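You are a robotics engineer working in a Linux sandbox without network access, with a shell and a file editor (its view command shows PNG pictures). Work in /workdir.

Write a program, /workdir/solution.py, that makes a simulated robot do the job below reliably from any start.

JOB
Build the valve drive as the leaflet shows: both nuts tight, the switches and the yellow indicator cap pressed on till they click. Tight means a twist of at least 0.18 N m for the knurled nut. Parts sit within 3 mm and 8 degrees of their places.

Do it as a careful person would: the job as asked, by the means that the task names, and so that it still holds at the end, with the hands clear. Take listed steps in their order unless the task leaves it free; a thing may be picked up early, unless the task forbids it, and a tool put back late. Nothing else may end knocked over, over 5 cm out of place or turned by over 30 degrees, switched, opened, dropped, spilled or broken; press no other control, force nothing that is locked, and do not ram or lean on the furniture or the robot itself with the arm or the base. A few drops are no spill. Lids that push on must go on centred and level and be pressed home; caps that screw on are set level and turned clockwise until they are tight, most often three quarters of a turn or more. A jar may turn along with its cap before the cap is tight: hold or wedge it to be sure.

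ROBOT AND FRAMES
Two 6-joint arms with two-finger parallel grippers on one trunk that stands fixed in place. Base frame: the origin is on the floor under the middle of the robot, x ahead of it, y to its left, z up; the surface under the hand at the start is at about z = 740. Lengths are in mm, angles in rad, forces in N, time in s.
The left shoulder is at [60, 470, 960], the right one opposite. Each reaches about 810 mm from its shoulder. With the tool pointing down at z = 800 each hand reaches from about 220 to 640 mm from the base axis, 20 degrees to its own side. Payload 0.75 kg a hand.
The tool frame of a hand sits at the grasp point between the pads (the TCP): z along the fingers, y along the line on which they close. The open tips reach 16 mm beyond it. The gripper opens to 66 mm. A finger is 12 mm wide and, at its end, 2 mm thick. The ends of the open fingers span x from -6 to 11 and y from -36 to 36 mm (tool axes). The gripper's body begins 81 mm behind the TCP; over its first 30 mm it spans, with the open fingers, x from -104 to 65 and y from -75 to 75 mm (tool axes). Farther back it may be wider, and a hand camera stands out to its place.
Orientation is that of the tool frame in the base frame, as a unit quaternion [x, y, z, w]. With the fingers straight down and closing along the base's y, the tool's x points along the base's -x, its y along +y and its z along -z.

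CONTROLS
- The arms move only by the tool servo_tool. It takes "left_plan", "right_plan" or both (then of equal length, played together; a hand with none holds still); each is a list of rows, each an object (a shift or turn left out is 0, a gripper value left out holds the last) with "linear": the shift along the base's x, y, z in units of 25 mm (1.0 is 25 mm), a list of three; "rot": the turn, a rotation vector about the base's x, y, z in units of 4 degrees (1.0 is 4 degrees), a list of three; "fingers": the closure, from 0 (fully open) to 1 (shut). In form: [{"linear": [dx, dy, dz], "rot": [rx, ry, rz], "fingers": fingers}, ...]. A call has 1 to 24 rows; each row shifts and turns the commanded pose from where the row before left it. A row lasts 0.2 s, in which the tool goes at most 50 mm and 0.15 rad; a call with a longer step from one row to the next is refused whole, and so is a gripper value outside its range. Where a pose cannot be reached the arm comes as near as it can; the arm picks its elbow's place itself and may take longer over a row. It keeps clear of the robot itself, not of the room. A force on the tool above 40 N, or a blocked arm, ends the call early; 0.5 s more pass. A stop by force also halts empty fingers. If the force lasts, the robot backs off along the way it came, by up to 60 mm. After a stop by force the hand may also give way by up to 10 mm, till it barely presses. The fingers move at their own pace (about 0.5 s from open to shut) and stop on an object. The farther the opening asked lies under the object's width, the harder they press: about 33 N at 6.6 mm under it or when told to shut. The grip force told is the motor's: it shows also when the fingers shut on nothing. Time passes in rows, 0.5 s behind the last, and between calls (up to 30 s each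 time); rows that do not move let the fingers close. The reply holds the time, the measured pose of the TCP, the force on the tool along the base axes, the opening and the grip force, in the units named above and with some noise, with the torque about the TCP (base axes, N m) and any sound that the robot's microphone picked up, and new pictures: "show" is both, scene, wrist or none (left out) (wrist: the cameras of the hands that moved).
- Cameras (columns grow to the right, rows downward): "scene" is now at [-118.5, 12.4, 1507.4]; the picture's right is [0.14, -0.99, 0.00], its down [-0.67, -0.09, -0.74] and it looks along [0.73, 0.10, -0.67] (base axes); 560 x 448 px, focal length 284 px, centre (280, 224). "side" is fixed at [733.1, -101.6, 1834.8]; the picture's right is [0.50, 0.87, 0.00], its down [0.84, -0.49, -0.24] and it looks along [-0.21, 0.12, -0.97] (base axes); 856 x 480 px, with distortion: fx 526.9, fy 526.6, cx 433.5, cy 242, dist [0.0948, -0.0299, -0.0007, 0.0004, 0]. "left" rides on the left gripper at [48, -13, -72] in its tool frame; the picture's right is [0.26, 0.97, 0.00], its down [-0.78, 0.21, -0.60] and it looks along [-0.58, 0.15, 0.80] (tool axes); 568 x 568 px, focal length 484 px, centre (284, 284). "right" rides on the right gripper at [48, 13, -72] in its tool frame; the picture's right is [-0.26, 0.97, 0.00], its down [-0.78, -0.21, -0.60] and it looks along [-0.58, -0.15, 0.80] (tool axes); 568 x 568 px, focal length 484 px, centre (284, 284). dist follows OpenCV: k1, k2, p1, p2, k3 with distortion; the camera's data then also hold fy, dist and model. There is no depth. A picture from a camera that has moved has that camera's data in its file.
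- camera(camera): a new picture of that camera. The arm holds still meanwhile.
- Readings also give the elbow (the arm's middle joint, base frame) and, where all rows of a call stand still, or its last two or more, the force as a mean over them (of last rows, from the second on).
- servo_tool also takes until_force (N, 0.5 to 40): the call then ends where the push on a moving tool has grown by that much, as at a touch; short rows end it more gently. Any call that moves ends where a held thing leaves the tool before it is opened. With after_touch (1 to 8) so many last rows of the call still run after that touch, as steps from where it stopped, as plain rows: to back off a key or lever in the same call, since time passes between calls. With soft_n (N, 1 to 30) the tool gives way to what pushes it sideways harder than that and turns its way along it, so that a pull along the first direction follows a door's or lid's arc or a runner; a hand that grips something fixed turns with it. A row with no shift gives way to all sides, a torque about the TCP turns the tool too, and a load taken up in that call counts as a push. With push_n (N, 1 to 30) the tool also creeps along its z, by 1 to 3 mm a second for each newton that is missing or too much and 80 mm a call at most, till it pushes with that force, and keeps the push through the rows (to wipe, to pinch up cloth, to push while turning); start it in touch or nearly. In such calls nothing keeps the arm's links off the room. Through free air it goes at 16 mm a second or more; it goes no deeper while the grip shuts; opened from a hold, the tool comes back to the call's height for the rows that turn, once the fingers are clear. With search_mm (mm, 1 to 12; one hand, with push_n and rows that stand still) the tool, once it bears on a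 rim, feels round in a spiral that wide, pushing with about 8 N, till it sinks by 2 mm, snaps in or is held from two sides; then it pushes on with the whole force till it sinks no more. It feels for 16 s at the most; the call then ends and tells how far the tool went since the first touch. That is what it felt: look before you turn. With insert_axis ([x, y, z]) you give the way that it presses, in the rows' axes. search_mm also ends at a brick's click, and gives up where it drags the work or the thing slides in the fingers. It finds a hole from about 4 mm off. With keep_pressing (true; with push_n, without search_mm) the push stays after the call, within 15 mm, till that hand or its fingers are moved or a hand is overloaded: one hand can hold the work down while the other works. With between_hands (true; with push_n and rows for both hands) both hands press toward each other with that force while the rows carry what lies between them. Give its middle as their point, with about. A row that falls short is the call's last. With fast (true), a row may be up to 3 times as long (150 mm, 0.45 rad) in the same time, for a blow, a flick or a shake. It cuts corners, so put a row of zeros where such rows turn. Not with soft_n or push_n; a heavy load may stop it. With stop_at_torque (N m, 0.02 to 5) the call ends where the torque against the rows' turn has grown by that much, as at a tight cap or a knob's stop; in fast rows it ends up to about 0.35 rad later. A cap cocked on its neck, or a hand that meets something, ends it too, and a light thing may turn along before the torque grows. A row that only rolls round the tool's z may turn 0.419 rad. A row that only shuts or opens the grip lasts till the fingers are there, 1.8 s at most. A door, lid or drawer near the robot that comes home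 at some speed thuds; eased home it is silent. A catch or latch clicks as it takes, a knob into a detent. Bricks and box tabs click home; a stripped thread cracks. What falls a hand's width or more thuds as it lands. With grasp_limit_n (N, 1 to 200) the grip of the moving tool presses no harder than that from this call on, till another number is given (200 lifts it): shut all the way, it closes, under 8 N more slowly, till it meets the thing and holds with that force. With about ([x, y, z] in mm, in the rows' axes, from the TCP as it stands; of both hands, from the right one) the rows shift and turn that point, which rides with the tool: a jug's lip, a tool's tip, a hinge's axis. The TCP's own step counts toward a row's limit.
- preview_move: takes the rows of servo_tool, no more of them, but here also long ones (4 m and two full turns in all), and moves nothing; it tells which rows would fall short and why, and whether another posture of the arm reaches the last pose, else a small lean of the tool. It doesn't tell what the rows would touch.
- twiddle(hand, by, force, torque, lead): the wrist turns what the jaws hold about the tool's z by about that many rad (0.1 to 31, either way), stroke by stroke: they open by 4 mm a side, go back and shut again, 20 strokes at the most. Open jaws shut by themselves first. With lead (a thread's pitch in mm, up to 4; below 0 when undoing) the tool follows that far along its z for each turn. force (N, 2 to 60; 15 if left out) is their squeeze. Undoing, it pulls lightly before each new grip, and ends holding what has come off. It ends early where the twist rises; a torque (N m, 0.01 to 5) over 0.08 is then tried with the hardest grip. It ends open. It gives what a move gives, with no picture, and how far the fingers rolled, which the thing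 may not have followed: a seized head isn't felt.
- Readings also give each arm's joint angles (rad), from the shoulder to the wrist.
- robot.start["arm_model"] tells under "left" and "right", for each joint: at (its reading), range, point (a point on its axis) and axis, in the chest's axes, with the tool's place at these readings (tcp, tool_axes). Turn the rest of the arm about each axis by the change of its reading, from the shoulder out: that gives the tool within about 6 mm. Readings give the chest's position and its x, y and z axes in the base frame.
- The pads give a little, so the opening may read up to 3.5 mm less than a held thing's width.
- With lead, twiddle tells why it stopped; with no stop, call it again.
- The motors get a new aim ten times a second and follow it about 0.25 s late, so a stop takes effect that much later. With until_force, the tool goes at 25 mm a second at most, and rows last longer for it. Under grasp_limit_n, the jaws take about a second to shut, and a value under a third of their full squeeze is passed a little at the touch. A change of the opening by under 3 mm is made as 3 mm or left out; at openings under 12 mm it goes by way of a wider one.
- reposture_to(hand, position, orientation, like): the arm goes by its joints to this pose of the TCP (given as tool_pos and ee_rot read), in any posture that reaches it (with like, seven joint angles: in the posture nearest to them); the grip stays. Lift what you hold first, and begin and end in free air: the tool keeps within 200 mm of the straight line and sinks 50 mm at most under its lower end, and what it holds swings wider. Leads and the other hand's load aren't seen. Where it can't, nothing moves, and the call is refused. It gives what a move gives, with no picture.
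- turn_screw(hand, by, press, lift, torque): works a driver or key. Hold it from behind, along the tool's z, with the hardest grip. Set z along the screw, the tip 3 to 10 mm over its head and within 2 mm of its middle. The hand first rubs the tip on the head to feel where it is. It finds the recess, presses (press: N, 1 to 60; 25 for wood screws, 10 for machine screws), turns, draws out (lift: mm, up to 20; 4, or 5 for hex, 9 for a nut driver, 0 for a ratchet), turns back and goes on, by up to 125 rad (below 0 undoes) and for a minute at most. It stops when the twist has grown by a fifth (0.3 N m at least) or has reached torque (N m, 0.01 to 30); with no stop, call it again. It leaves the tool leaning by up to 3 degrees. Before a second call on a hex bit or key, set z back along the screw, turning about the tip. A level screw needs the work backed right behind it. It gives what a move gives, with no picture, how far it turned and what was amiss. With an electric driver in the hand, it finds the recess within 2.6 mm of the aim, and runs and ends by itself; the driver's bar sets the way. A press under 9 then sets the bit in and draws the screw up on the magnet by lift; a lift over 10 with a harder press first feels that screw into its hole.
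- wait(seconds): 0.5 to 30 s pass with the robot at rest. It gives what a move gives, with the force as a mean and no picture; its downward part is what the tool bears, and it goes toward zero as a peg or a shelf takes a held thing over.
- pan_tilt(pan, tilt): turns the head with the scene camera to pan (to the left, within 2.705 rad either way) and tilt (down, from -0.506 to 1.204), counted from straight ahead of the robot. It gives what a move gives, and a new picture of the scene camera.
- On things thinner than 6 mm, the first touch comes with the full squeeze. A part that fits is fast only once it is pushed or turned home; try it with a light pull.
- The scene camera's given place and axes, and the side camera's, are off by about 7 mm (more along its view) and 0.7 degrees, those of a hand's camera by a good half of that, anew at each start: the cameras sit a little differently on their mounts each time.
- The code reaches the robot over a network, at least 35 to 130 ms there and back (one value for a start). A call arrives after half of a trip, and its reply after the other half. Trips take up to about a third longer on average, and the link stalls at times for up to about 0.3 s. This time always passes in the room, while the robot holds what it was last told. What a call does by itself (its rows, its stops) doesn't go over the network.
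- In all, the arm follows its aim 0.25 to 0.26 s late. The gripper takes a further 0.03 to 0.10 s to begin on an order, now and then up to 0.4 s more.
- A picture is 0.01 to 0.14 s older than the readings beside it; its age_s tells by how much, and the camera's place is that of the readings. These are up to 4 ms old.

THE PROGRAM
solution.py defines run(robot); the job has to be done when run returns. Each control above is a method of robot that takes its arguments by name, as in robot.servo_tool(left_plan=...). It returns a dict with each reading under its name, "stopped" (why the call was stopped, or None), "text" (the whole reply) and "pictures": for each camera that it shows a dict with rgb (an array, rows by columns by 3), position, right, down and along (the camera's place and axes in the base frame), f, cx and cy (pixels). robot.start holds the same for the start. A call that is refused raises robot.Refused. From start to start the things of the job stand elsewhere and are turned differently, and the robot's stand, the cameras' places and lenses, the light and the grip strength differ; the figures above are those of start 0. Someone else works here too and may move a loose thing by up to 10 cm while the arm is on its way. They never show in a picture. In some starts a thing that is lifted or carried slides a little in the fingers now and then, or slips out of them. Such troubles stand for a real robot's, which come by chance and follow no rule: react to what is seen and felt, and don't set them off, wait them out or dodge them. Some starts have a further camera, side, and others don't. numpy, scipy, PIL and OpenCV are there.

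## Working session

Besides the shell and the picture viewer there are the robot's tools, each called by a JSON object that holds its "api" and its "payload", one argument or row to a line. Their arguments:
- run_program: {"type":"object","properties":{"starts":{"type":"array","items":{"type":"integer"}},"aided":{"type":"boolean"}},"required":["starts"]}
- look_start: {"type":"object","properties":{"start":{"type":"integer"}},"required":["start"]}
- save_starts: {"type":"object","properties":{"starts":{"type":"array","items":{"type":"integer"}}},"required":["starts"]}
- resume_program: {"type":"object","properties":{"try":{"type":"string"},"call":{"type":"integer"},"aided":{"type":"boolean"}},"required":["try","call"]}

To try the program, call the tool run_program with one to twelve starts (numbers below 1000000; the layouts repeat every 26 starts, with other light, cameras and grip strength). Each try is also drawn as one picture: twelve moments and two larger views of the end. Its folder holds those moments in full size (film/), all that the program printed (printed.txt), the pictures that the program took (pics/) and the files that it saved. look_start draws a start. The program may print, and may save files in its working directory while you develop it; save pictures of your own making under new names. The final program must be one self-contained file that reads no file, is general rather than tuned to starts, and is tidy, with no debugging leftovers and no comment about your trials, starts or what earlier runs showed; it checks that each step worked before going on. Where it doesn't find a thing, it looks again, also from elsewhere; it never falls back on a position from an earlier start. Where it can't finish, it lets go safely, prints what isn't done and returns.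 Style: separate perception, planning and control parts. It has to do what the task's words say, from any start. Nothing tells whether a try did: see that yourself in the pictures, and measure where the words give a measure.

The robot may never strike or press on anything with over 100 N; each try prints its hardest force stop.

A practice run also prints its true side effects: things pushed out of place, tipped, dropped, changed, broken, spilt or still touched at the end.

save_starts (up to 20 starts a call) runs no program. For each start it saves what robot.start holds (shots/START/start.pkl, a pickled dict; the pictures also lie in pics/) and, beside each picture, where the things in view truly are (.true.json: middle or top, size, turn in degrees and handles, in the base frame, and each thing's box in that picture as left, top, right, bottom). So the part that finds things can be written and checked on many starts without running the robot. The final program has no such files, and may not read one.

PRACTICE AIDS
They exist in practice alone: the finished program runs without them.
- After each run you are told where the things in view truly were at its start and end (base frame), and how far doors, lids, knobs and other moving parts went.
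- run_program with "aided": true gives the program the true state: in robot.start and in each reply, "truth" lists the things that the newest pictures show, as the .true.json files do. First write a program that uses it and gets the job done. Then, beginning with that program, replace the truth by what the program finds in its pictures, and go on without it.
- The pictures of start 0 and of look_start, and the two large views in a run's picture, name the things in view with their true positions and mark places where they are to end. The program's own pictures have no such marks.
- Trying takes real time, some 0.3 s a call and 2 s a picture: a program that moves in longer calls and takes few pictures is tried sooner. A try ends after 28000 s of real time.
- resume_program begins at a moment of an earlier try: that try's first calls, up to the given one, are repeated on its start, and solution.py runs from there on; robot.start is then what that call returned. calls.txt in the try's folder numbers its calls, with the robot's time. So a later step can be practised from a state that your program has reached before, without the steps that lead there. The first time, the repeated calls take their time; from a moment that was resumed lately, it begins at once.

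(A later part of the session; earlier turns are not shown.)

```bash
cd /workdir; cat src/s50_arm.py
```

```text
from s45_planning import *  # LINK

# =====================================================================================
# Control: one arm, moved in spite of its friction and sag
# =====================================================================================

ROW_TURN = 0.14          # the most that a plain row turns the tool


def log(*a):  # LINK
    pass  # LINK


class Setback(Exception):
    """A move did not go as planned, and its step has to be taken up anew."""


class Arm:
    """Turns true poses into servo rows, and learns how far each joint lags its command."""

    def __init__(self, robot, hand, planner):
        self.robot, self.hand, self.planner = robot, hand, planner
        self.room, self.calibration = planner.room, planner.room.calibration
        self.other = None
        self.bias = np.zeros((2, 6))               # what lag_of misses, for falling and for rising angles
        self.held, self.width = None, 0.0
        self.gripped = self.in_hand = None         # its pose in the tool frame, as gripped and as last seen
        self.stopped, self.clicked = None, False
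        self.read(robot.start)
        self.anchor()

    def read(self, reply):
        hand = self.hand
        reading = pose(reply[hand + "_tool_pos"], Rotation.from_quat(reply[hand + "_ee_rot"]).as_matrix())
        self.joints = inverse(hand, reading)
        self.opening = float(reply[hand + "_gripper_width"])
        self.force = np.array(reply[hand + "_force"], float)
        self.torque = np.array(reply[hand + "_wrist_torque"], float)

    def anchor(self):
        """The robot has set the commanded pose itself, to about where the arm is."""
        self.command, self.synced = forward(self.hand, self.joints + self.lead(self.joints, 0)), False

    def take(self, reply):
        self.stopped = reply["stopped"] or ("out of reach" if "out of reach" in reply["text"] else None)
        self.clicked |= any(sound in str(reply.get("heard")) for sound in ("snap", "click"))
        for arm in (self, self.other):
            arm.read(reply)
            if self.stopped:
                arm.anchor()
        part = self.held
        if part:
            part.pose = self.tool @ self.in_hand
            if self.opening < self.width - 5:
                self.held = None
                self.room.lose(part)
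                raise Setback("the %s slipped out of the fingers" % part.kind.name)

    @property
    def tool(self):
        return self.calibration.tool(self.hand, self.joints)

    def joints_for(self, T):
        return inverse(self.hand, T) - self.calibration.offsets(self.hand)

    def sync(self):
        """Make the command known again after the robot has changed it. Only in free air."""
        if self.synced:
            return
        goal = forward(self.hand, self.joints + self.lead(self.joints, 0))
        try:
            reply = self.robot.reposture_to(hand=self.hand, position=goal[:3, 3].tolist(),
                                            orientation=Rotation.from_matrix(goal[:3, :3]).as_quat().tolist(),
                                            like=np.insert(self.joints, 2, 0.0).tolist())
        except self.robot.Refused:
            log("sync refused")  # LINK
            return
        self.command, self.synced = goal, True
        self.other.anchor()
        self.take(reply)

    def play(self, commands, opening=None, **options):
        """Send one row for each commanded pose; False if the robot stopped early."""
        for first in range(0, len(commands), 24):
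            rows = []
            for command in commands[first:first + 24]:
                step = gap(command, self.command)
                rows.append({"linear": (step[:3] / 25).tolist(), "rot": (step[3:] / (4 * DEG)).tolist()})
                self.command = command
            if opening is not None and first == 0:
                rows[0]["fingers"] = float(np.clip(1 - opening / FULL_OPENING, 0, 1))
            try:
                self.take(self.robot.servo_tool(**{self.hand + "_plan": rows}, **options))
            except self.robot.Refused as refusal:
                self.anchor()
                raise Setback("the robot refused a move: %s" % refusal) from None
            if self.stopped:
                return False
        return True

    def grip(self, opening):
        return self.play([self.command], opening)

    def spaced(self, joint_path, stride, swing=ROW_TURN):
        """Commanded poses along a path of commanded joint angles, at most a stride and a swing apart."""
        fine = [self.command]
        joint_path = [inverse(self.hand, self.command)] + list(joint_path)
        for a, b in zip(joint_path, joint_path[1:]):
            count = int(np.abs(b - a).max() / 0.02) + 1
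            fine += [forward(self.hand, a + (b - a) * (i + 1) / count) for i in range(count)]
        steps = np.array([gap(b, a) for a, b in zip(fine, fine[1:])])
        way = np.r_[0, np.cumsum(np.maximum(np.linalg.norm(steps[:, :3], axis=1) / stride,
                                            np.linalg.norm(steps[:, 3:], axis=1) / swing) + 1e-9)]
        commands = []
        for mark in np.linspace(0, way[-1], int(way[-1]) + 2)[1:]:
            i = min(np.searchsorted(way, mark) - 1, len(steps) - 1)
            commands.append(nudged(fine[i], steps[i] * (mark - way[i]) / (way[i + 1] - way[i])))
        return commands

    def lead(self, joints, sense):
        """Command minus angle of joints that are moving in this sense (-1 to 1)."""
        sag, friction = lag_of(joints)
        return sag + self.bias.mean(0) + sense * (friction + (self.bias[1] - self.bias[0]) / 2)

    def leaning(self):
        """In which sense the command is now drawing each joint, as a share of its friction."""
        sag, friction = lag_of(self.joints)
        return (inverse(self.hand, self.command) - self.joints - sag - self.bias.mean(0)) / friction

    def led(self, joint_path):
        """The commands that take the joints along the path, each led by its lag; and how each moved last."""
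        resting = np.clip(self.leaning(), -0.8, 0.8)
        reached, commands, sense = self.joints.copy(), [], np.zeros(6)
        for joints in joint_path:
            sense = np.where(np.abs(joints - reached) > 1e-3, np.sign(joints - reached), sense)
            moving = (np.abs(joints - reached) > 1e-3) | ((joints - reached) * sense > 0)
            reached = np.where(moving, joints, reached)
            commands.append(reached + self.lead(reached, np.where(sense != 0, sense, resting)))
        return commands, sense

    def follow(self, joint_path, stride=45.0, opening=None, free=True, swing=ROW_TURN, rest=0, **options):
        """Move through joint angles. In free air, the error at the end teaches the lag."""
        before = self.joints
        commands, sense = self.led(joint_path)
        commands = self.spaced(commands, stride, swing)
        last = gap(commands[-1], ([self.command] + commands)[-2])
        rest = max(rest, int(np.searchsorted([5, 14, 25], max(norm(last[:3]), 200 * norm(last[3:])))))
        if swing > ROW_TURN:
            options["fast"] = True
        if not self.play(commands + commands[-1:] * rest, opening, **options):
            return False
        if free:
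            short = sense * (joint_path[-1] - self.joints) > 0
            slid = short | (sense * (self.joints - before) > 2e-3) | ((sense != 0) & (len(joint_path) > 1))
            surprise = slid * (inverse(self.hand, self.command) - self.joints - self.lead(self.joints, sense))
            shares = 0.65 + 0.35 * np.outer([-1, 1], sense)
            self.bias = 0.98 * self.bias + 0.3 * shares * np.clip(surprise, -0.008, 0.008)
            stray = forward(self.hand, self.joints, True)[1][:, :5] @ surprise[:5]
            if norm(stray[:3]) > 11 or norm(stray[3:]) > 0.04:
                log("surprise", surprise * 1e3, stray[:3])  # LINK
                self.synced = False
            if norm(stray[:3]) > 45 or norm(stray[3:]) > 0.25:
                self.anchor()
                return False
        return True

    def give(self, joints, force, point):
        """How far the soft joints yield when a point of the tool exerts a force (room's axes)."""
        T, J = forward(self.hand, joints + self.calibration.offsets(self.hand), True)
        return J.T @ np.r_[force, np.cross(T[:3, :3] @ point, force)] / STIFFNESS

    def push(self, force, point, at=None, stride=8.0):
        """Press a point of the tool against what it touches, at this tool pose."""
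        joints = self.joints if at is None else self.joints_for(at)
        give = self.give(joints, force, point)
        goal = joints + give + self.lead(joints, np.clip(give / lag_of(joints)[1] * 3, -1, 1))
        commands = self.spaced([goal], stride)
        return self.play(commands + commands[-1:])

    def rub(self, tools, forces):
        """Go through tool poses, about one a row, while the fingertips press with these forces."""
        path = [self.joints_for(T) for T in tools]
        commands = [self.command]
        for joints, led, force in zip(path, self.led(path)[0], forces):
            start = commands[-1]
            step = gap(forward(self.hand, led + self.give(joints, force, TIP)), start)
            count = int(max(norm(step[:3]) / 45, norm(step[3:]) / ROW_TURN)) + 1
            commands += [nudged(start, step * (i + 1) / count) for i in range(count)]
        return self.play(commands[1:])

    def straight(self, goal):
        """Joint angles along the straight way to a pose."""
        start = self.tool
        step = gap(goal, start)
        count = int(max(norm(step[:3]) / 8, norm(step[3:]) / 0.08)) + 1
        return [self.joints_for(nudged(start, step * (i + 1) / count)) for i in range(count)]

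    def move(self, goal, stride=25.0, opening=None, free=True):
        return self.follow(self.straight(goal), stride, opening, free)

    def skin(self, opening):
        """Points on the gripper and on what it holds (tool frame)."""
        points = list(gripper_points(self.hand, round(opening)))
        if self.held:
            points.append(apply(self.in_hand, np.vstack([self.held.corners, self.held.body.points[::3]])))
        return np.vstack(points)

    def travel(self, goal, opening=None):
        """Go to a pose over everything that is in the way."""
        for _ in range(2):
            self.sync()
            skin = self.skin(max(self.opening, opening or 0))
            path = self.planner.route(self.hand, self.joints, self.joints_for(goal), skin, self.held)
            if path is None:
                raise Setback("no free way for the %s hand" % self.hand)
            if not self.follow(path, opening=opening):
                self.planner.shunned.append((self.hand, goal))
                raise Setback("the %s hand was stopped on its way" % self.hand)
            if self.synced:
                break

    def settle(self, goal, point=TIP, side=0.7, height=1.5, turn=1.0 * DEG, tries=2):
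        """Bring a point of the tool onto its place under goal, by the joints that stick least."""
        scale = 1 / np.array([side, side, height, turn, turn, turn])
        for attempt in range(tries + 1):
            T, J = forward(self.hand, self.joints + self.calibration.offsets(self.hand), True)
            J[:3] -= skew(T[:3, :3] @ point) @ J[3:]
            error = np.r_[apply(goal, point) - apply(T, point), gap(goal, T)[3:]] * scale
            if max(norm(error[:2]), abs(error[2]), norm(error[3:])) < 1:
                return True
            if attempt == tries:
                return False
            lead = self.leaning()
            options = []
            for used in ([0, 3, 4, 5], [0, 2, 3, 4, 5], [0, 1, 3, 4, 5], [0, 1, 2, 3, 4, 5]):
                A = J[:, used] * scale[:, None]
                change = np.zeros(6)
                change[used] = np.linalg.solve(A.T @ A + np.eye(len(used)) / 0.05 ** 2, A.T @ error)
                reversals = (change * lead < 0) @ [0, 0.9, 0.35, 0, 0, 0]
                options.append((norm(error - (J @ change) * scale) + reversals + 0.1 * len(used), change))
            if not self.follow([self.joints + cheapest(options)]):
                return False

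    def picture(self):
        """A new picture of this hand's camera, placed by the calibration."""
        picture = Picture(self.robot.camera(camera=self.hand)["pictures"][self.hand])
        self.joints = inverse(self.hand, picture.reading @ inv(nominal_mount(self.hand)))
        picture.hand, picture.joints = self.hand, self.joints
        self.calibration.drift(self.hand, self.joints)
        mount = self.calibration.mount(self.hand)
        picture.camera = self.tool @ mount
        picture.blockers.append((finger_solids(self.opening), inv(mount), 0.6))
        return picture


def both_arms(robot, planner):
    left, right = (Arm(robot, hand, planner) for hand in HANDS)
    left.other, right.other = right, left
    return {"left": left, "right": right}
```

```bash
cd /workdir; cat src/s65_fastening.py; sed -n 151,345p runs/026_start60/notes.txt | cut -c1-130 | grep -v "in hand" | head -150
```

```text
from s60_handling import *  # LINK

# =====================================================================================
# Control: screwing the nuts tight and pressing parts home
# =====================================================================================

TIGHT = 0.2              # N m beyond the wrist's friction, where the job asks for 0.18
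SEATED = 0.7             # a nut that is seen this little over its seat may be down on it
LAST_STROKE = 45 * DEG   # enough to tighten a nut that has been rolled down


class Fastener:
    def __init__(self, eyes):
        self.eyes, self.planner = eyes, eyes.planner
        self.room, self.calibration = eyes.room, eyes.calibration

    def push_home(self, arm, point, forces):
        """Press a point of the tool straight down, harder and harder, till a click is heard."""
        at = arm.tool
        for force in forces:
            if arm.clicked:
                break
            arm.push(-force * Z, point, at, 6 if force < 36 else 30)
            log("push", force, gap(arm.tool, at) * [1, 1, 1, 57, 57, 57], arm.force, arm.clicked, (arm.stopped or "")[:60])  # LINK
        arm.push(-1 * Z, point, stride=15)
        self.calibration.loosen(1.0)
        return arm.clicked

    def press_held(self, arm):
        arm.held.fast = self.push_home(arm, arm.in_hand[:3, 3], (14, 21, 27, 32))

    def press(self, step, part):
        """Press a part home with the fingertips on its top."""
        plan = self.planner.pressing(part)
        if plan is None:
            raise Setback("the %s cannot be reached from above" % part.kind.name)
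        hand, touch, point = plan
        arm, place = self.eyes.use(hand), self.room.on_casting(part.pose)
        arm.travel(*self.planner.lookout(hand, part.pose @ touch, 40))
        self.eyes.seen_on_casting(self.eyes.snap(arm), part, place)
        tool = part.pose @ touch
        arm.move(shifted(tool, 8 * Z), 12, PRESSED[part.kind][1])
        arm.settle(shifted(tool, 6 * Z), point, side=1.0, height=2.5)
        arm.clicked = False
        arm.move(shifted(tool, -2 * Z), 4, free=False)
        part.fast = self.push_home(arm, point, (18, 26, 32, 44, 58))
        arm.move(backed_off(tool), 14, free=False)
        arm.grip(FULL_OPENING)
        if not part.fast:
            self.planner.shunned.append((hand, tool))
            raise Setback("the %s did not click" % part.kind.name)

    def nut_place(self, step, height, angle=0.0):
        """The pose of a nut that stood this high over its seat, after a clockwise turn."""
        sunk = max(height - THREAD_PITCH * angle / (2 * np.pi), 0)
        return self.calibration.casting() @ step.seat @ pose(sunk * Z, rot_z(-angle))

    def gauge(self, arm, step, nut, height):
        """How high a nut stands over its seat, and whether it is seen where it was expected."""
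        seen = self.eyes.seen_on_casting(self.eyes.snap(arm), nut, shifted(step.seat, height * Z))
        place = self.room.on_casting(nut.pose)
        if seen and step.holds(place):
            height = float(np.clip(place[2, 3], step.seat[2, 3], step.rest[2, 3]) - step.seat[2, 3])
            nut.threaded |= place[2, 3] < step.rest[2, 3] - 2
        nut.pose = self.nut_place(step, height)
        return height, seen and step.holds(place) and norm(place[:2, 3] - step.seat[:2, 3]) < 1.8

    def look_at(self, arm, step, nut, height, grasp, opening):
        """Gauge a nut from behind a grasp. If it is not where it was expected, the casting may have been pushed."""
        for looked_again in (False, True):
            self.eyes.use(arm.hand)
            arm.travel(*self.planner.lookout(arm.hand, self.nut_place(step, height) @ grasp, opening))
            height, as_expected = self.gauge(arm, step, nut, height)
            if as_expected or looked_again:
                break
            if nut.threaded:
                self.eyes.relocate_casting(arm.hand)
            elif not self.eyes.check_on_casting(nut, step):
                raise Setback("the nut is not on its post")
        return height

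    def tighten(self, step, nut):
        """Screw a nut down till it is tight. Where the wrist has little room, it is rolled most of the way."""
        height = max(self.room.on_casting(nut.pose)[2, 3] - step.seat[2, 3], 0)
        stroke = self.planner.stroke(nut, self.nut_place(step, 0))
        if stroke is None:
            raise Setback("the nut cannot be turned")
        rolling = self.planner.rolling(nut, self.nut_place(step, 0)) if stroke[2] < np.pi else None
        log("stroke", stroke[0], stroke[2] / DEG, angle_between(stroke[1][:3, 2], -Z) / DEG, rolling and angle_between(rolling[1][:3, 2], -Z) / DEG)  # LINK
        if rolling and height > SEATED:
            height = self.roll_down(step, nut, height, *rolling)
        if rolling and height < 2 * SEATED:
            stroke = self.planner.stroke(nut, self.nut_place(step, 0), LAST_STROKE) or stroke
        self.screw(step, nut, height, *stroke)

    def surround(self, arm, tool, opening):
        """From the lookout, take the opened fingers round a nut."""
        arm.move(backed_off(tool, 25), opening=opening)
        if not arm.move(tool, 12) or apply(arm.tool, TIP)[2] > apply(tool, TIP)[2] + 5:
            arm.move(backed_off(tool), 14, free=False)
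            self.planner.shunned.append((arm.hand, tool))
            raise Setback("the fingers did not get round the nut")

    def roll_down(self, step, nut, height, hand, first, way):
        """Spin a nut down with open fingers: one pad draws it along on the way out, the other on the way back."""
        def place():
            return self.nut_place(step, max(height - 2.5, 0))
        arm, force, before = self.eyes.use(hand), 2.5, np.inf
        cycle = [(share, -1) for share in (0, 0, 0.25, 0.5, 0.75, 1)] + [(share, 1) for share in (1, 1, 0.75, 0.5, 0.25, 0)]
        gain = 0.5 * THREAD_PITCH * norm(way) / ROLL_STROKES[0]
        for _ in range(16):
            height = self.look_at(arm, step, nut, height, first, ROLL_OPENING + 10)
            log("roll", height, force)  # LINK
            if max(before, height) < SEATED:
                break
            if before - height < gain and height > SEATED:
                force = min(force + 1.2, 6.0)
            before = height
            self.surround(arm, place() @ first, ROLL_OPENING + 10)
            arm.settle(place() @ first, side=1.3)
            arm.grip(ROLL_OPENING)
            for _ in range(int(np.clip(height / gain + 2, 2, 4))):
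                across = place()[:3, :3] @ np.cross(Z, unit(way))
                slack = [(ROLL_OPENING - 25.2) / 2 + 0.07 * share * norm(way) for share, _ in cycle]
                tools = [shifted(place() @ shifted(first, share * way), side * aside * across)
                         for (share, side), aside in zip(cycle, slack)]
                done = arm.rub(2 * tools, 2 * [side * force * across for _, side in cycle])
                height = max(height - gain, 0)
                if not done:
                    log("rub", arm.stopped)  # LINK
                    break
            arm.move(place() @ first, 8, ROLL_OPENING + 10, free=False)
            arm.move(backed_off(arm.tool), 14, free=False)
            arm.synced = False
            self.calibration.loosen(1.0)
        return height

    def screw(self, step, nut, height, hand, grasp, span):
        """Turn a nut clockwise stroke by stroke, till it is down and stops the wrist time after time."""
        def tool_at(angle):
            return self.nut_place(step, height, angle) @ grasp

        def path(first, last):
            return [arm.joints_for(tool_at(a)) for a in np.linspace(first, last, int(abs(last - first) / 0.07) + 2)[1:]]
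        arm, opening = self.eyes.use(hand), NUT_WIDTH + 2 * STROKE_GAP
        upright = angle_between(grasp[:3, 2], -Z) < 14 * DEG
        stops, total, overturned, around = 0, 0.0, 0.0, False
        enough = 2 if span > 25 * DEG else 4
        while not nut.fast:
            if stops > enough + 3 or total > 9 * 2 * np.pi:
                self.planner.shunned.append((hand, tool_at(0)))
                raise Setback("the nut does not come down tight")
            if around:
                height = self.gauge(arm, step, nut, height)[0]
            else:
                height = self.look_at(arm, step, nut, height, grasp, opening)
                self.surround(arm, tool_at(0), opening)
            arm.settle(tool_at(0), side=1.3, height=1.5, turn=2 * DEG)
            arm.grip(0)
            if abs(arm.opening - NUT_WIDTH) > 3.5:
                arm.grip(opening)
                raise Setback("the fingers did not close on the nut")
            angle = span
            if not arm.follow(path(0, span), 25, free=False, stop_at_torque=TIGHT):
                short = heading(arm.tool[:3, 1]) - heading(tool_at(span)[:3, 1])
                angle = span - np.clip((short + 0.2) % (2 * np.pi) - 0.2, 0, span)
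            resisted = "torque" in (arm.stopped or "")
            log("turned", angle / DEG, height, arm.torque @ arm.tool[:3, 2] / arm.tool[2, 2], arm.force, gap(arm.tool, tool_at(angle)) * [1, 1, 1, 57, 57, 57], (arm.stopped or "")[:70])  # LINK
            if resisted:
                # The hand swings back at a stop, so it ends with a plain turn forward.
                last = min(angle + 15 * DEG, span + 4 * DEG * upright)
                arm.follow(path(angle, last), 25, free=False, rest=1)
                log("snug", arm.torque @ arm.tool[:3, 2] / arm.tool[2, 2], arm.opening)  # LINK
                angle = last
            arm.grip(opening)
            self.calibration.loosen(0.5 if upright else 1.0)
            stops, total = (stops + 1) * resisted, total + max(angle, 0.5)
            overturned += angle * (height < SEATED)
            height = max(height - THREAD_PITCH * angle / (2 * np.pi), 0)
            # Fingers too weak to stop the wrist slip on the seated nut, and then it is as tight as they can make it.
            nut.fast = (stops >= enough and height < SEATED * (2 + stops - enough)) or overturned > 3.3 * np.pi
            around = upright and not nut.fast
            if around:
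                arm.sync()
                arm.follow(path(angle, 0), swing=0.35 if span > np.pi else ROW_TURN)
            else:
                arm.move(backed_off(arm.tool), 14)
        nut.pose, nut.threaded = self.nut_place(step, 0), True
251 348s == nut
251 348s transfer left True lean 31.35 [485.  -45.8 752.2]
253 352s look [ 2.4 -2.3 -0.5  6.8  0.7  0.1] 0.71
253 352s SETBACK the nut cannot be gripped as planned
255 356s casting 4 True 0.82 362.75 [-1.2  0.4  0.2  0.1 -0.1  0.3]
255 356s transfer left True lean 28.81 [487.2 -46.3 751.5]
257 358s look [-0.6  1.9 -0.8 -5.1 -0.5 -0. ] 0.61
262 365s closed 23.70 26 [-0.9 -0.6  1.4 -0.3 -0.2 -0.3]
266 370s casting 0 False 0.61 25.45 [ 0.7  1.  -0.4  0.1 -0.   0.1]
266 370s casting 8 False 0.63 26.97 [ 0.7  0.7 -0.5  0.1  0.   0.3]
267 372s lower 13.00 [ 2.5 -0.1  9.9  0.  -0.5 -0.1] [-0.9  2.   2.6] 
268 372s casting 0 True 0.61 39.66 [ 1.2  1.3 -0.4  0.1 -0.   0.1]
270 374s aim 0 [ 0.3 -0.8 11.7 -0.1  0.2 -0.1]
271 375s lower 0.00 [-0.6  0.1  3.2  0.2  0.2  0.1] [-4.4  3.8  2. ] 
272 377s helped [-0.5 -0.4  0.6  0.2  0.1 -0. ] [ 6.7 -4.3  7.6]
276 381s casting 0 True 0.68 45.52 [ 0.2  0.4 -0.6 -0.1  0.  -0. ]
276 381s seen 0.64 [-0.2  0.2  0.3  0.1 -0.2 -0. ]
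276 381s stroke left 111.00 44.00 48.00
278 384s casting 0 False 0.64 23.42 [ 0.9 -0.4  0.8 -0.1 -0.1  0. ]
278 384s casting 8 False 0.64 23.53 [ 1.1 -1.   0.6 -0.1 -0.   0.2]
278 384s seen 0.59 [-0.6 -0.1  1.4 -0.3 -0.3  0. ]
278 384s roll 7.20 2.50
291 416s casting 0 False 0.64 16.67 [ 0.8 -0.1  0.5 -0.  -0.1  0. ]
291 416s casting 8 False 0.64 16.59 [ 0.9 -0.2  0.5 -0.1 -0.   0. ]
291 416s seen 0.56 [-0.8 -0.2  1.6 -0.3 -0.2  0. ]
291 416s roll 6.34 2.50
303 447s casting 0 False 0.53 14.32 [ 0.9 -0.4  0.7 -0.1 -0.1  0. ]
303 447s casting 8 False 0.23 16.89 [29.9 -8.3  1.8 -0.2 -0.1 -4.3]
303 447s seen 0.55 [-0.6 -0.   0.4 -0.1 -0.6  0. ]
303 447s roll 4.26 2.50
315 478s casting 0 False 0.59 18.49 [ 1.2 -0.3  0.9 -0.1 -0.1  0.1]
315 478s casting 8 False 0.59 14.94 [-4.8  0.6  0.9 -0.1 -0.   0.4]
315 478s seen 0.55 [-0.7 -0.4  0.5  0.1 -0.2 -0. ]
315 478s roll 2.30 2.50
327 509s casting 0 False 0.63 17.12 [-4.5  1.2  0.4 -0.1  0.1  0.2]
327 509s casting 8 False 0.63 17.18 [-4.7  1.4  0.4 -0.1 -0.   0.2]
327 509s seen 0.57 [-0.9 -0.7  0.9  0.2 -0.4 -0. ]
327 509s roll 0.88 2.50
339 535s casting 0 False 0.58 21.08 [-4.5  1.1  0.8 -0.1  0.   0.4]
339 535s casting 8 False 0.59 21.48 [-4.6  1.2  0.8 -0.1 -0.1  0.5]
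339 535s seen 0.55 [-1.  -0.7  1.2  0.2 -0.5 -0. ]
339 535s roll 1.24 2.50
353 565s casting 0 False 0.63 17.04 [-4.3  1.8  0.5 -0.1  0.   0.5]
353 565s casting 8 False 0.56 18.53 [-4.4  1.8  0.6 -0.1 -0.1  0.7]
353 565s seen 0.55 [-1.2 -1.5  0.9  0.6 -0.3 -0. ]
355 568s casting 4 True 0.81 332.76 [-0.2  0.2  0.4 -0.1 -0.1  0.4]
357 571s casting 0 False 0.35 11.75 [-1.9  0.  -1.   0.   0.2 -0.1]
357 571s casting 8 False 0.61 19.81 [-3.8  1.3  0.6 -0.1 -0.   0.2]
357 571s seen 0.60 [-1.2 -0.9  0.4  0.2 -0.7 -0. ]
357 571s roll 1.26 3.70
365 585s rub stopped in row 6 (left hand): the force on the tool passed its limit at 40 N (the readings are from after the stop); 
370 590s casting 0 False 0.61 17.05 [-3.4  0.7  0.2 -0.1  0.1  0.1]
370 590s casting 8 False 0.63 17.16 [-3.7  1.3  0.4 -0.  -0.   0.1]
370 590s seen 0.57 [-1.2 -0.8  1.1  0.  -0.8 -0. ]
370 590s roll 1.13 4.90
379 612s rub stopped in row 11 (left hand): the force on the tool passed its limit at 40 N (the readings are from after the stop);
384 617s casting 0 False 0.41 19.22 [-2.9 -9.   1.1 -0.3  0.2 -2. ]
384 617s casting 8 False 0.57 26.06 [-1.6 -7.1  0.5 -0.1 -0.  -3.5]
384 617s seen 0.58 [-3.5 12.3  1.6  0.8  0.5  0. ]
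386 620s casting 4 True 0.83 350.38 [ 1.9 -8.3  0.2 -0.1 -0.  -4. ]
388 623s casting 0 False 0.32 8.71 [-2.9 -0.4 -0.4 -0.1  0.3 -0.1]
388 623s casting 8 False 0.61 16.61 [-3.9  0.9  0.5 -0.1 -0.   0.2]
388 623s seen 0.52 [-0.8 -0.6  1.2  0.4  0.4  0. ]
388 623s roll 1.19 6.00
394 633s rub stopped in row 19 (left hand): the force on the tool passed its limit at 40 N (the readings are from after the stop);
399 638s casting 0 False 0.56 14.47 [-3.3 -0.2  0.1 -0.1  0.2 -0.1]
399 638s casting 8 False 0.60 15.56 [-3.4  0.8  0.2 -0.  -0.  -0.3]
399 638s seen 0.56 [-0.5 -0.2  0.8  0.5  0.3  0. ]
399 638s roll 1.36 6.00
416 676s casting 0 False 0.22 6.43 [ 1.4  4.8 -1.5  0.3 -0.1  0.7]
416 676s casting 8 False 0.57 36.38 [ -0.9 -19.8   0.5  -0.   -0.   -8.8]
416 676s seen 0.08 [ 4.3  5.5 -3.6 -6.   3.2 -0.2]
418 679s casting 4 False 0.18 76.75 [ 0.2 -7.   1.4 -0.3 -0.2 -0.6]
418 679s casting 18 True 0.79 335.34 [  3.3 -21.6   0.1  -0.1   0.   -9.6]
420 683s casting 0 False 0.38 10.96 [-3.2  0.4 -0.7 -0.1  0.4 -0.1]
420 683s casting 8 False 0.63 18.27 [-4.1  1.9  0.2 -0.   0.   0.2]
420 683s seen 0.53 [-0.6 -0.4  0.7  0.4  0.2  0. ]
420 683s roll 0.67 6.00
436 714s casting 0 True 0.72 27.15 [ 0.5 -2.   0.   0.   0.  -0.6]
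436 714s seen 0.58 [-6.3  0.7 -0.  -0.2  1.6 -0. ]
438 717s casting 4 True 0.83 319.43 [ 4.5 -2.4 -0.3 -0.1  0.1 -0.9]
440 720s casting 0 False 0.55 15.52 [ 1.1  0.3  0.2  0.  -0.2  0.1]
440 720s casting 8 False 0.58 16.38 [ 1.4 -0.7  0.  -0.   0.   0.3]
440 720s seen 0.59 [-0.6 -0.7  0.6  0.3  0.5  0. ]
440 720s roll 0.60 6.00
442 724s casting 0 False 0.61 26.99 [ 0.5  0.1 -0.3 -0.  -0.   0.1]
442 724s casting 8 False 0.74 28.77 [-4.4  3.2 -0.4  0.   0.1 -0.1]
442 724s seen 0.70 [-1.3  0.3 -1.3 -0.2  1.6 -0. ]
447 731s turned 39.85 0.00 0.03 [ 3.1 -2.5  2.1] [-0.4  0.9  0.7 -0.7  0.7  0. ] stopped in row 9 (left hand): the torque grew by 
448 732s snug 0.37 23.30
453 738s casting 0 False 0.64 28.87 [ 0.3  0.1 -0.4  0.   0.   0.1]
453 738s casting 8 False 0.69 27.44 [-4.5  3.3 -0.6  0.   0.1 -0.2]
453 738s seen 0.65 [-1.9  0.2 -1.4  0.1 -0.9 -0. ]
455 741s casting 4 True 0.82 315.68 [-0.2 -0.1 -0.1 -0.1  0.1 -0.1]
457 743s casting 0 False 0.62 27.59 [ 0.8 -0.3 -0.1 -0.1 -0.   0. ]
457 743s casting 8 False 0.72 28.60 [-4.1  2.6 -0.2 -0.   0.  -0. ]
457 743s seen 0.66 [-2.4  0.4 -0.9  0.4 -0.6 -0. ]
462 749s turned 2.20 0.00 -0.05 [-11.9  11.2  -1.2] [-2.4  0.2 -0.6 -1.2  0.6 -0. ] stopped in row 3 (left hand): the torque grew 
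463 751s snug 0.06 24.80
465 753s == nut
465 753s transfer right False lean 7.69 [ 583.  -200.9  751.9]
470 764s look [ 1.7 -0.8 -0.4 -0.1 -0.4  0. ] 0.78
474 769s at grasp [ 2.   1.3  2.7 -0.1 -0.   0.1] [3.5 1.5 1.7]
475 771s SETBACK the fingers did not get round the nut
477 776s casting 4 True 0.80 495.30 [ 0.6 -1.8  0.3 -0.  -0.3 -0.1]
477 776s transfer right True lean 39.54 [ 584.8 -201.7  751.5]
479 779s look [-0.5 -1.6 -0.1 -0.1  0.2 -0. ] 0.77
484 785s closed 23.30 26 [-0.6  0.6  0.9 -0.  -0.3  0.3]
488 791s casting 0 True 0.70 56.45 [ 1.4 -0.2 -0.1 -0.2 -0.1 -0. ]
489 792s lower 13.00 [ 1.7  2.7 11.4  0.6  0.   0.2] [ -9.  -14.2   0.9] 
490 792s casting 0 True 0.69 66.37 [ 1.1 -0.2 -0.6 -0.2 -0.   0. ]
492 795s aim 0 [-0.   0.3 10.5  0.1 -0.  -0.1]
493 796s lower 0.00 [-1.2  0.3  1.2 -0.2  0.2 -0. ] [2.3 2.7 3.8] 
494 797s lower -2.00 [-1.   0.1 -0.  -0.1 -0.   0. ] [ -5.9 -11.5   1.3] 
498 801s casting 0 True 0.74 88.58 [-0.3 -0.4 -0.5 -0.1  0.   0.1]
498 801s seen 0.62 [-0.9  0.2 -0.3  0.2 -0.1 -0. ]
498 801s stroke left 297.00 16.00 None
502 811s casting 0 True 0.77 23.47 [ 1.1 -1.1 -0.5 -0.2 -0.2  0.1]
502 811s seen 0.66 [ 0.   0.2 -0.6 -0.2  0.2 -0. ]
509 829s turned 297.00 6.29 -0.04 [-16.3  12.4   2.6] [-2.2 -0.6 -1.4  0.6  0.7 -0.3] 
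514 841s casting 0 True 0.78 29.27 [-0.2  0.4 -0.4 -0.1 -0.1  0.3]
514 841s seen 0.68 [ 0.4  0.2 -0.1  0.1 -0.  -0. ]
521 858s turned 297.00 5.20 -0.04 [-9.6  7.6  2.3] [ 0.9 -0.7  1.4  0.   0.1 -0.4] 
526 870s casting 0 True 0.81 29.19 [ 0.1  0.  -0.4 -0.1 -0.1  0.1]
526 870s seen 0.66 [ 0.   0.3  0.2 -0.1  0.1 -0. ]
533 887s turned 297.00 4.38 -0.02 [-4.6  4.1  0. ] [ 0.6 -0.7 -1.3  0.1 -0.2  0.2] 
538 899s casting 0 True 0.79 29.60 [ 0.1  0.7 -0.1 -0.  -0.1  0.2]
538 899s seen 0.67 [ 0.   0.2  0.2 -0.1  0.  -0. ]
545 916s turned 297.00 3.58 -0.03 [-10.2   8.9   6.6] [ 0.4 -1.1  0.9 -0.   0.1 -0.1] 
550 928s casting 0 True 0.78 26.83 [ 0.2 -0.  -0.2 -0.1 -0.1  0.1]
550 928s seen 0.65 [-0.1  0.3  0.  -0.1  0.2 -0. ]
555 946s turned 297.00 2.55 0.01 [-12.7  10.6   1.7] [-2.  -0.  -1.2  0.3  0.4  0.1] 
560 959s casting 0 True 0.74 27.31 [-0.5  0.6 -0.2 -0.  -0.   0. ]
560 959s seen 0.67 [-0.   0.2  0.2  0.   0.3  0. ]
567 974s turned 297.00 1.71 -0.01 [-9.5  8.1  0.1] [-1.3 -0.3 -1.7  0.1  0.3 -0.2] 
572 987s casting 0 True 0.80 30.47 [-0.1  0.4  0.  -0.  -0.1  0. ]
572 987s seen 0.69 [ 0.   0.2 -0.2  0.  -0.1 -0. ]
577 1003s turned 297.00 0.50 0.05 [-10.3   7.2   1.7] [-1.5 -0.4 -1.8  0.1  0.1 -0.2] 
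582 1015s casting 0 True 0.78 30.26 [-0.2  0.1  0.1 -0.  -0.1 -0.1]
582 1015s seen 0.69 [-0.1  0.3 -0.2 -0.1  0.1 -0. ]
586 1025s turned 165.56 0.00 -0.12 [ 2.3 -3.   6.2] [-1.9  1.9 -1.8  0.1  0.5 -0. ] stopped in row 23 (left hand): the torque grew
587 1027s snug 0.48 24.10
593 1037s casting 0 True 0.75 27.45 [ 0.3 -0.2 -0.1 -0.  -0.1 -0. ]
593 1037s seen 0.79 [-0.2  0.2 -0.7  0.1  0.   0. ]
597 1042s turned 2.13 0.00 -0.19 [-7.7  9.6 -3.4] [-0.4  0.3 -0.5 -0.1 -0.1 -0. ] stopped in row 3 (left hand): the torque grew by
598 1044s snug 0.24 24.80
600 1046s == switch
600 1046s transfer right False lean 9.74 [ 405.4 -272.3  745.8]
605 1055s look [-0.4  0.3  0.4  0.3  0.  -0.1] 0.82
605 1055s SETBACK the switch cannot be gripped as planned
```

```bash
cd /workdir; sed -n 303,350p runs/026_start60/notes.txt | cut -c1-150; python3 tools/shots.py 26 60 605,609,613,636,642,651,655,661,253 0.75 3
```

```text
600 1046s == switch
600 1046s transfer right False lean 9.74 [ 405.4 -272.3  745.8]
605 1055s look [-0.4  0.3  0.4  0.3  0.  -0.1] 0.82
605 1055s SETBACK the switch cannot be gripped as planned
607 1060s casting 4 True 0.78 501.26 [-1.   0.   0.6  0.1 -0.1 -0.3]
607 1060s transfer right False lean 5.14 [ 405.  -271.9  746.2]
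609 1065s look [-0.4 -0.4 -0.5  0.1  0.9 -0.1] 0.87
609 1065s SETBACK the switch cannot be gripped as planned
611 1069s casting 4 True 0.79 510.21 [ 0.4  0.2  0.4  0.  -0.1 -0. ]
611 1069s transfer right True lean 40.48 [ 475.7 -297.7  745.2]
613 1077s look [-0.6  0.1 -0.7  0.1 -0.2  0.6] 0.89
618 1083s closed 27.00 28 [-0.8 -0.1 -0.3 -0.4 -0.3 -0.7]
620 1084s in hand 0.81 [-0.7  0.   0.5 -0.2 -0.  -0.3] 27.00
622 1089s in hand 0.84 [-0.5  0.   0.4 -0.2  0.2 -0.3] 27.00
622 1089s casting 0 True 0.74 113.67 [ 1.5 -0.5 -0.2 -0.5  0.2  0.2]
623 1091s lower 12.50 [ 2.3  1.  14.3 -0.2 -0.   0.4] [-6.7 -6.7  1.9] 
624 1091s in hand 0.85 [-0.5 -0.   0.3 -0.2  0.2 -0.3] 27.00
624 1091s casting 0 True 0.74 104.00 [ 0.  -0.3 -0.2 -0.2  0.1 -0. ]
626 1093s aim 0 [ 0.4  0.6 11.9 -0.3  0.1  0.1]
627 1094s lower -0.50 [ 0.7  0.4  0.7 -0.  -0.1 -0.1] [-8.6 -8.9  3.3] 
628 1097s push 14 [-0.2 -0.4 -0.1 -0.3  0.3 -0.1] [ 1.7  4.  14.2] False 
629 1098s push 21 [-0.3 -0.5 -1.1 -0.2 -0.1 -0.1] [12.3 15.4 21.5] True 
634 1104s casting 0 True 0.75 208.36 [ 0.5 -0.7  0.4 -0.3 -0.3 -0.1]
634 1104s seen 0.90 [ 0.8  0.3  0.5 -0.2  0.2 -0.1]
634 1104s == switch
636 1111s SETBACK no hand can bring the switch to its seat
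638 1114s casting 4 True 0.75 534.72 [-1.3  0.9  0.2  0.1 -0.1 -0. ]
640 1117s transfer right False lean 19.68 [ 404.  -269.2  745.7]
642 1121s look [ 1.7 -1.1  0.1 -0.9  0.7 -0.5] 0.70
646 1126s at grasp [ 0.3 -0.   2.4  0.3  0.   0. ] [-4.8 -4.2 11.7]
647 1127s SETBACK the fingers did not get round the switch
649 1131s casting 4 True 0.76 543.48 [-0.1  0.  -0.2  0.  -0.1 -0.1]
649 1131s transfer right False lean 4.96 [ 405.5 -270.4  745.9]
651 1136s look [-0.7 -0.4 -0.3  1.2  0.4 -0.6] 0.87
651 1136s SETBACK the switch cannot be gripped as planned
653 1141s casting 4 True 0.74 528.92 [ 0.1  0.1 -0.   0.  -0.   0. ]
655 1146s SETBACK no hand can bring the switch to its seat
657 1149s casting 4 True 0.75 542.73 [ 0.4  0.1  0.3  0.1 -0.   0. ]
659 1152s transfer right False lean 19.83 [ 403.3 -269.   745.7]
661 1158s look [ 3.6 -1.5 -0.1 -1.  -1.1 -1. ] 0.78
661 1158s SETBACK the switch cannot be gripped as planned
663 1162s casting 4 True 0.75 541.34 [ 0.   0.1  0.1  0.  -0.  -0. ]
663 1162s Traceback (most recent call last):
  File "/workdir/dev/full.py", line 44, in go
    if step not in B.room.fitted: B.carry_out(step)
                                  ~~~~~~~~~~~^^^^^^
  File "/workdir/src/s70_building.py", line 74, in carry_out
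    if self.advance(step):
```

View /tmp/m.png

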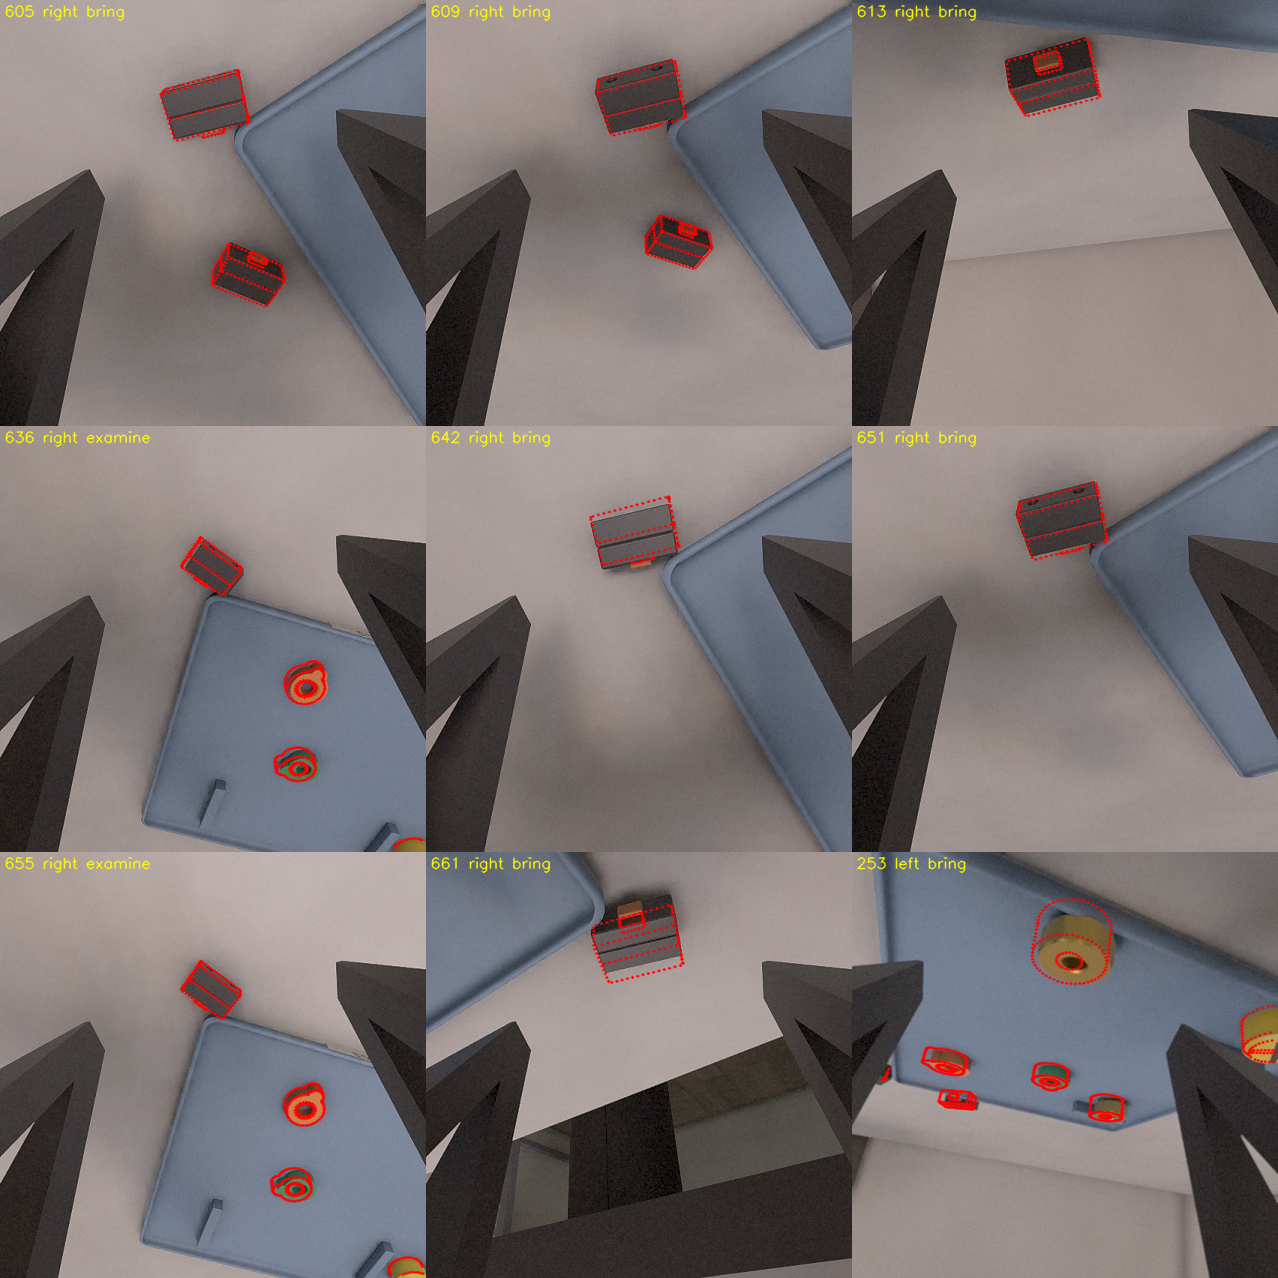

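```bash
cd /workdir; grep -n "" runs/026_start32/notes.txt | sed -n 24,62p | cut -c1-130; echo; grep -B14 -A8 "top plate cannot be put" runs/026_start56/notes.txt | cut -c1-130; echo; grep -l "stopped in row 9 (left hand): the force" runs/026*/notes.txt; grep -h -B8 -A14 "lower 16.00 \[ 1.2 -3.7" runs/026*/notes.txt | cut -c1-130
```

```text
24:66 105s casting 0 True 0.83 155.37 [-0.4 -0.1 -0.5 -0.1 -0.1 -0. ]
25:66 105s aim 0 [-0.7  0.6 11.1  0.   0.1  0.3]
26:67 106s lower -2.00 [ 0.7  0.7 -0.6 -0.1  0.1  0.3] [-9.2 -6.7  6.5] 
27:70 110s casting 0 True 0.84 236.35 [ 0.  -0.1 -0.5 -0.   0.   0. ]
28:70 110s seen 0.83 [-0.  -0.  -0.9  0.3  0.3  0. ]
29:70 110s == white gear
30:70 110s transfer left True lean 44.01 [504.4 335.9 752.4]
31:74 120s look [-0.6  0.1 -2.6  0.4  0.1  0. ] 0.87
32:79 126s closed 10.10 11 [-0.8 -0.3  0.3 -0.2  0.4 -0.5]
33:81 127s in hand 0.91 [-1.1  0.2  1.6 -0.3  0.1  0.2] 10.10
34:83 132s in hand 0.56 [-1.   0.2  1.7 -0.2  0.2  0.2] 10.10
35:83 132s casting 0 True 0.91 44.24 [-0.9 -1.  -0.5 -0.1  0.1 -0.1]
36:84 134s lower 43.00 [ 2.1 -1.9 42.7 -0.1 -0.4  0.2] [-1.4  1.3  2.4] 
37:85 134s in hand 0.56 [-1.1  0.1  1.8 -0.1  0.1  0.1] 10.10
38:85 134s casting 0 True 0.80 74.23 [ 0.  -0.8 -0.6 -0.  -0.1 -0.1]
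39:87 136s aim 0 [-0.5 -1.4 43.6 -0.   0.5 -0.2]
40:88 137s lower 30.00 [-0.  -0.  33.4  0.1  0.3 -0.1] [-9.1 10.8  3.8] 
41:89 139s helped [ 0.1  0.2 32.9  0.4  0.4 -0. ] [ 12.1 -11.7  10.8]
42:90 141s lower 48.00 [ 1.2 -0.6 48.7 -0.1 -0.1 -0.1] [ 8.8 -8.6 -3.6] 
43:91 143s lower 43.00 [-0.4 -0.6 43.5  0.   0.3 -0. ] [-7.5  9.4  1.4] 
44:92 143s in hand 0.53 [ -3.3   0.    3.3   0.5 -12.3  -0.1] 9.70
45:92 143s casting 0 True 0.79 69.87 [ 0.1 -0.2 -0.2 -0.  -0.  -0.1]
46:93 145s lower 17.16 [ 1.9  0.3 16.   0.2 -0.5 -0.1] [ 8.3 -8.7 -4.5] 
47:93 145s SETBACK the white gear cannot be put on as it is held
48:96 150s in hand 0.34 [-0.1  0.   0.1 -0.2 -0.3  0.1] 9.70
49:98 153s down 1.50 [ 0.8 -1.8  0.6 -0.5 -0.2 -0. ]
50:104 161s casting 4 True 0.86 448.64 [ 0.5  1.7  0.5  0.  -0.   0.2]
51:104 161s transfer right True lean 28.23 [401.5  33.9 747.6]
52:108 170s look [-1.   2.5  0.2  0.4 -0.   0. ] 0.95
53:111 174s closed 9.70 11 [ 0.9  0.6  0.2  0.1 -0.1 -0.3]
54:113 176s in hand 0.24 [ 0.5 -0.2 -0.2 -0.1 -0.1  0.1] 9.70
55:115 179s in hand 0.39 [ 0.5 -0.3 -0.  -0.   0.2  0. ] 9.70
56:115 179s casting 0 True 0.85 109.56 [-0.4 -0.9  0.4  0.1 -0.  -0.1]
57:116 181s lower 43.00 [-1.   2.2 40.2  0.4  0.  -0.1] [3.7 2.9 2.9] 
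58:117 181s in hand 0.36 [ 0.5 -0.2 -0.  -0.2  0.2  0.1] 9.70
59:117 181s casting 0 True 0.82 146.58 [-0.3  0.  -0.1  0.1  0.   0. ]
60:118 183s aim 0 [-0.8 -0.1 42.2 -0.   0.   0. ]
61:119 185s lower 30.00 [ 0.2  0.1 33.1 -0.3 -0.   0.1] [-10.3  -7.8   3.3] 
62:120 186s helped [ 0.3 -0.1 32.8 -0.3 -0.1  0. ] [ 6.9  7.  10.5]

285 399s in hand 0.66 [ 0.6 -0.4 -1.2  0.2 -0.   0.5] 51.20
285 399s casting 0 False 0.99 10.84 [-0.1  0.2  0.   0.   0.  -0. ]
286 401s lower 40.50 [-1.5 -0.8 38.   0.3  0.2 -0.3] [-12.4 -14.1  -1.9] 
287 401s in hand 0.64 [ 0.5 -0.4 -0.9  0.4 -0.1  0.3] 51.20
287 401s casting 0 True 0.96 15.28 [ 0.5 -1.6  0.  -0.1 -0.  -0.1]
289 403s aim 0 [-2.4 -0.5 35.4 -0.1  0.5 -0. ]
290 404s lower 27.50 [-2.3 -2.  28.6 -0.2  0.5 -0.1] [ -9.8 -11.    5.7] 
291 406s lower 12.00 [-0.9 -0.8 22.6 -0.4  0.   0.3] [-16.8 -18.1  12.4] 
292 407s helped [-1.7 -2.  22.6 -0.2  0.4 -0.1] [-1.7 -3.6 10.7]
293 410s lower 45.50 [-1.9 -0.4 42.9  0.1  0.5 -0.3] [ 1.6  1.1 -6.8] 
294 411s lower 40.50 [-2.5 -1.4 36.2 -0.4  0.8  0.1] [-6.9 -8.2  0.8] 
295 411s in hand 0.62 [ -0.3  -0.3  -0.2  -0.4 -14.3   0.2] 51.40
295 411s casting 0 True 0.99 15.84 [ 0.3 -0.1  0.1 -0.  -0.   0.1]
296 413s lower 8.94 [-0.6 -0.6  7.6 -0.   0.5 -0.3] [ 1.3  1.5 -6.7] 
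296 413s SETBACK the top plate cannot be put on as it is held
299 419s in hand 0.68 [ 0.1 -0.  -0.2 -0.6 -0.   0. ] 51.40
301 422s down 1.50 [ 1.  -0.9 -0.4  0.1 -0.1 -0.1]
302 423s down 4.00 [ 2.4 -0.3 -0.6  0.3 -0.4 -0.5]
308 430s casting 4 True 0.77 249.31 [-0.2  0.6  0.3 -0.   0.2  0.1]
308 430s transfer right True lean 32.16 [ 396.6 -302.   745.1]
310 435s look [ 0.3  0.2 -1.  -0.1 -0.3  0. ] 0.79
315 441s closed 51.20 52 [ 1.5 -1.5  0.6  0.  -0.7 -0.2]
317 442s in hand 0.71 [ 0.5 -0.4 -1.3 -0.2 -0.1  0.1] 51.20

runs/026_start56/notes.txt
144 209s casting 0 True 0.78 160.85 [ 1.1 -1.1 -0.1  0.   0.1 -0. ]
145 210s surprise [-1.8 26.8 20.1  3.6 -6.5 -4.4] [ -2.    2.8 -25.8]
145 210s lower 29.00 [ 1.2 -2.7 54.2 -1.9 -1.3  0.2] [-4.3  2.6  9.3] 
146 210s in hand 0.90 [ 0.2  0.   0.5 -0.  -0.3  0. ] 9.90
146 210s casting 0 True 0.77 165.51 [-0.2  0.1 -2.6  0.3  0.4 -0.1]
147 211s surprise [ -0.8  -2.7   0.    2.5 -40.2  -6. ] [ 5.3 -5.   5.6]
148 212s surprise [-0.  66.1 -0.  -1.9 29.5  3.8] [ -7.2   7.4 -48.7]
148 212s aim 3 [ 2.2 -2.9 52.3 -2.3 -1.5 -0.1]
149 214s lower 16.00 [ 1.2 -3.7 44.4 -2.2 -1.4 -0. ] [ 1.9 -1.5  0. ] stopped in row 9 (left hand): the force on the tool passed i
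150 216s helped [-1.9  1.3 19.3 -0.6 -0.3 -0. ] [  8.7 -10.2   8.3]
151 217s lower 8.00 [ 0.5 -1.7 21.4 -1.3 -0.7  0. ] [-12.7  11.1   8.9] 
152 218s helped [-1.1  0.1  4.5 -0.6 -0.3 -0. ] [ 8.6 -8.2  7.1]
153 220s lower -2.00 [-1.3  0.5  2.1 -0.6 -0.3 -0. ] [ 14.3 -15.3  -3.3] stopped in row 2 (left hand): the force on the tool passe
157 224s casting 0 True 0.82 165.68 [-0.9  1.5  0.6  0.1 -0.   0.2]
157 224s seen 0.92 [ 0.2  0.1 -0.3  0.3  0.1  0. ]
157 224s == output wheel
157 224s transfer left True lean 36.26 [579.9 208.3 778.4]
160 228s look [ 1.3 -1.1  0.3 -0.2  0.3 -0. ] 0.93
165 234s closed 8.80 10 [ 0.4 -0.4  0.1  1.1  0.5  0.7]
167 236s in hand 0.87 [-0.7  0.2 -0.5 -0.2  0.1  0.2] 8.80
169 239s in hand 0.87 [-0.8  0.2 -0.4 -0.1 -0.   0.1] 8.80
169 239s casting 0 True 0.87 39.54 [ 0.1  0.6 -0.2  0.   0.   0.1]
170 241s lower 29.50 [-2.7  3.3 25.8  0.6  0.5 -0. ] [ 1.6 -1.1  2.5] 
```

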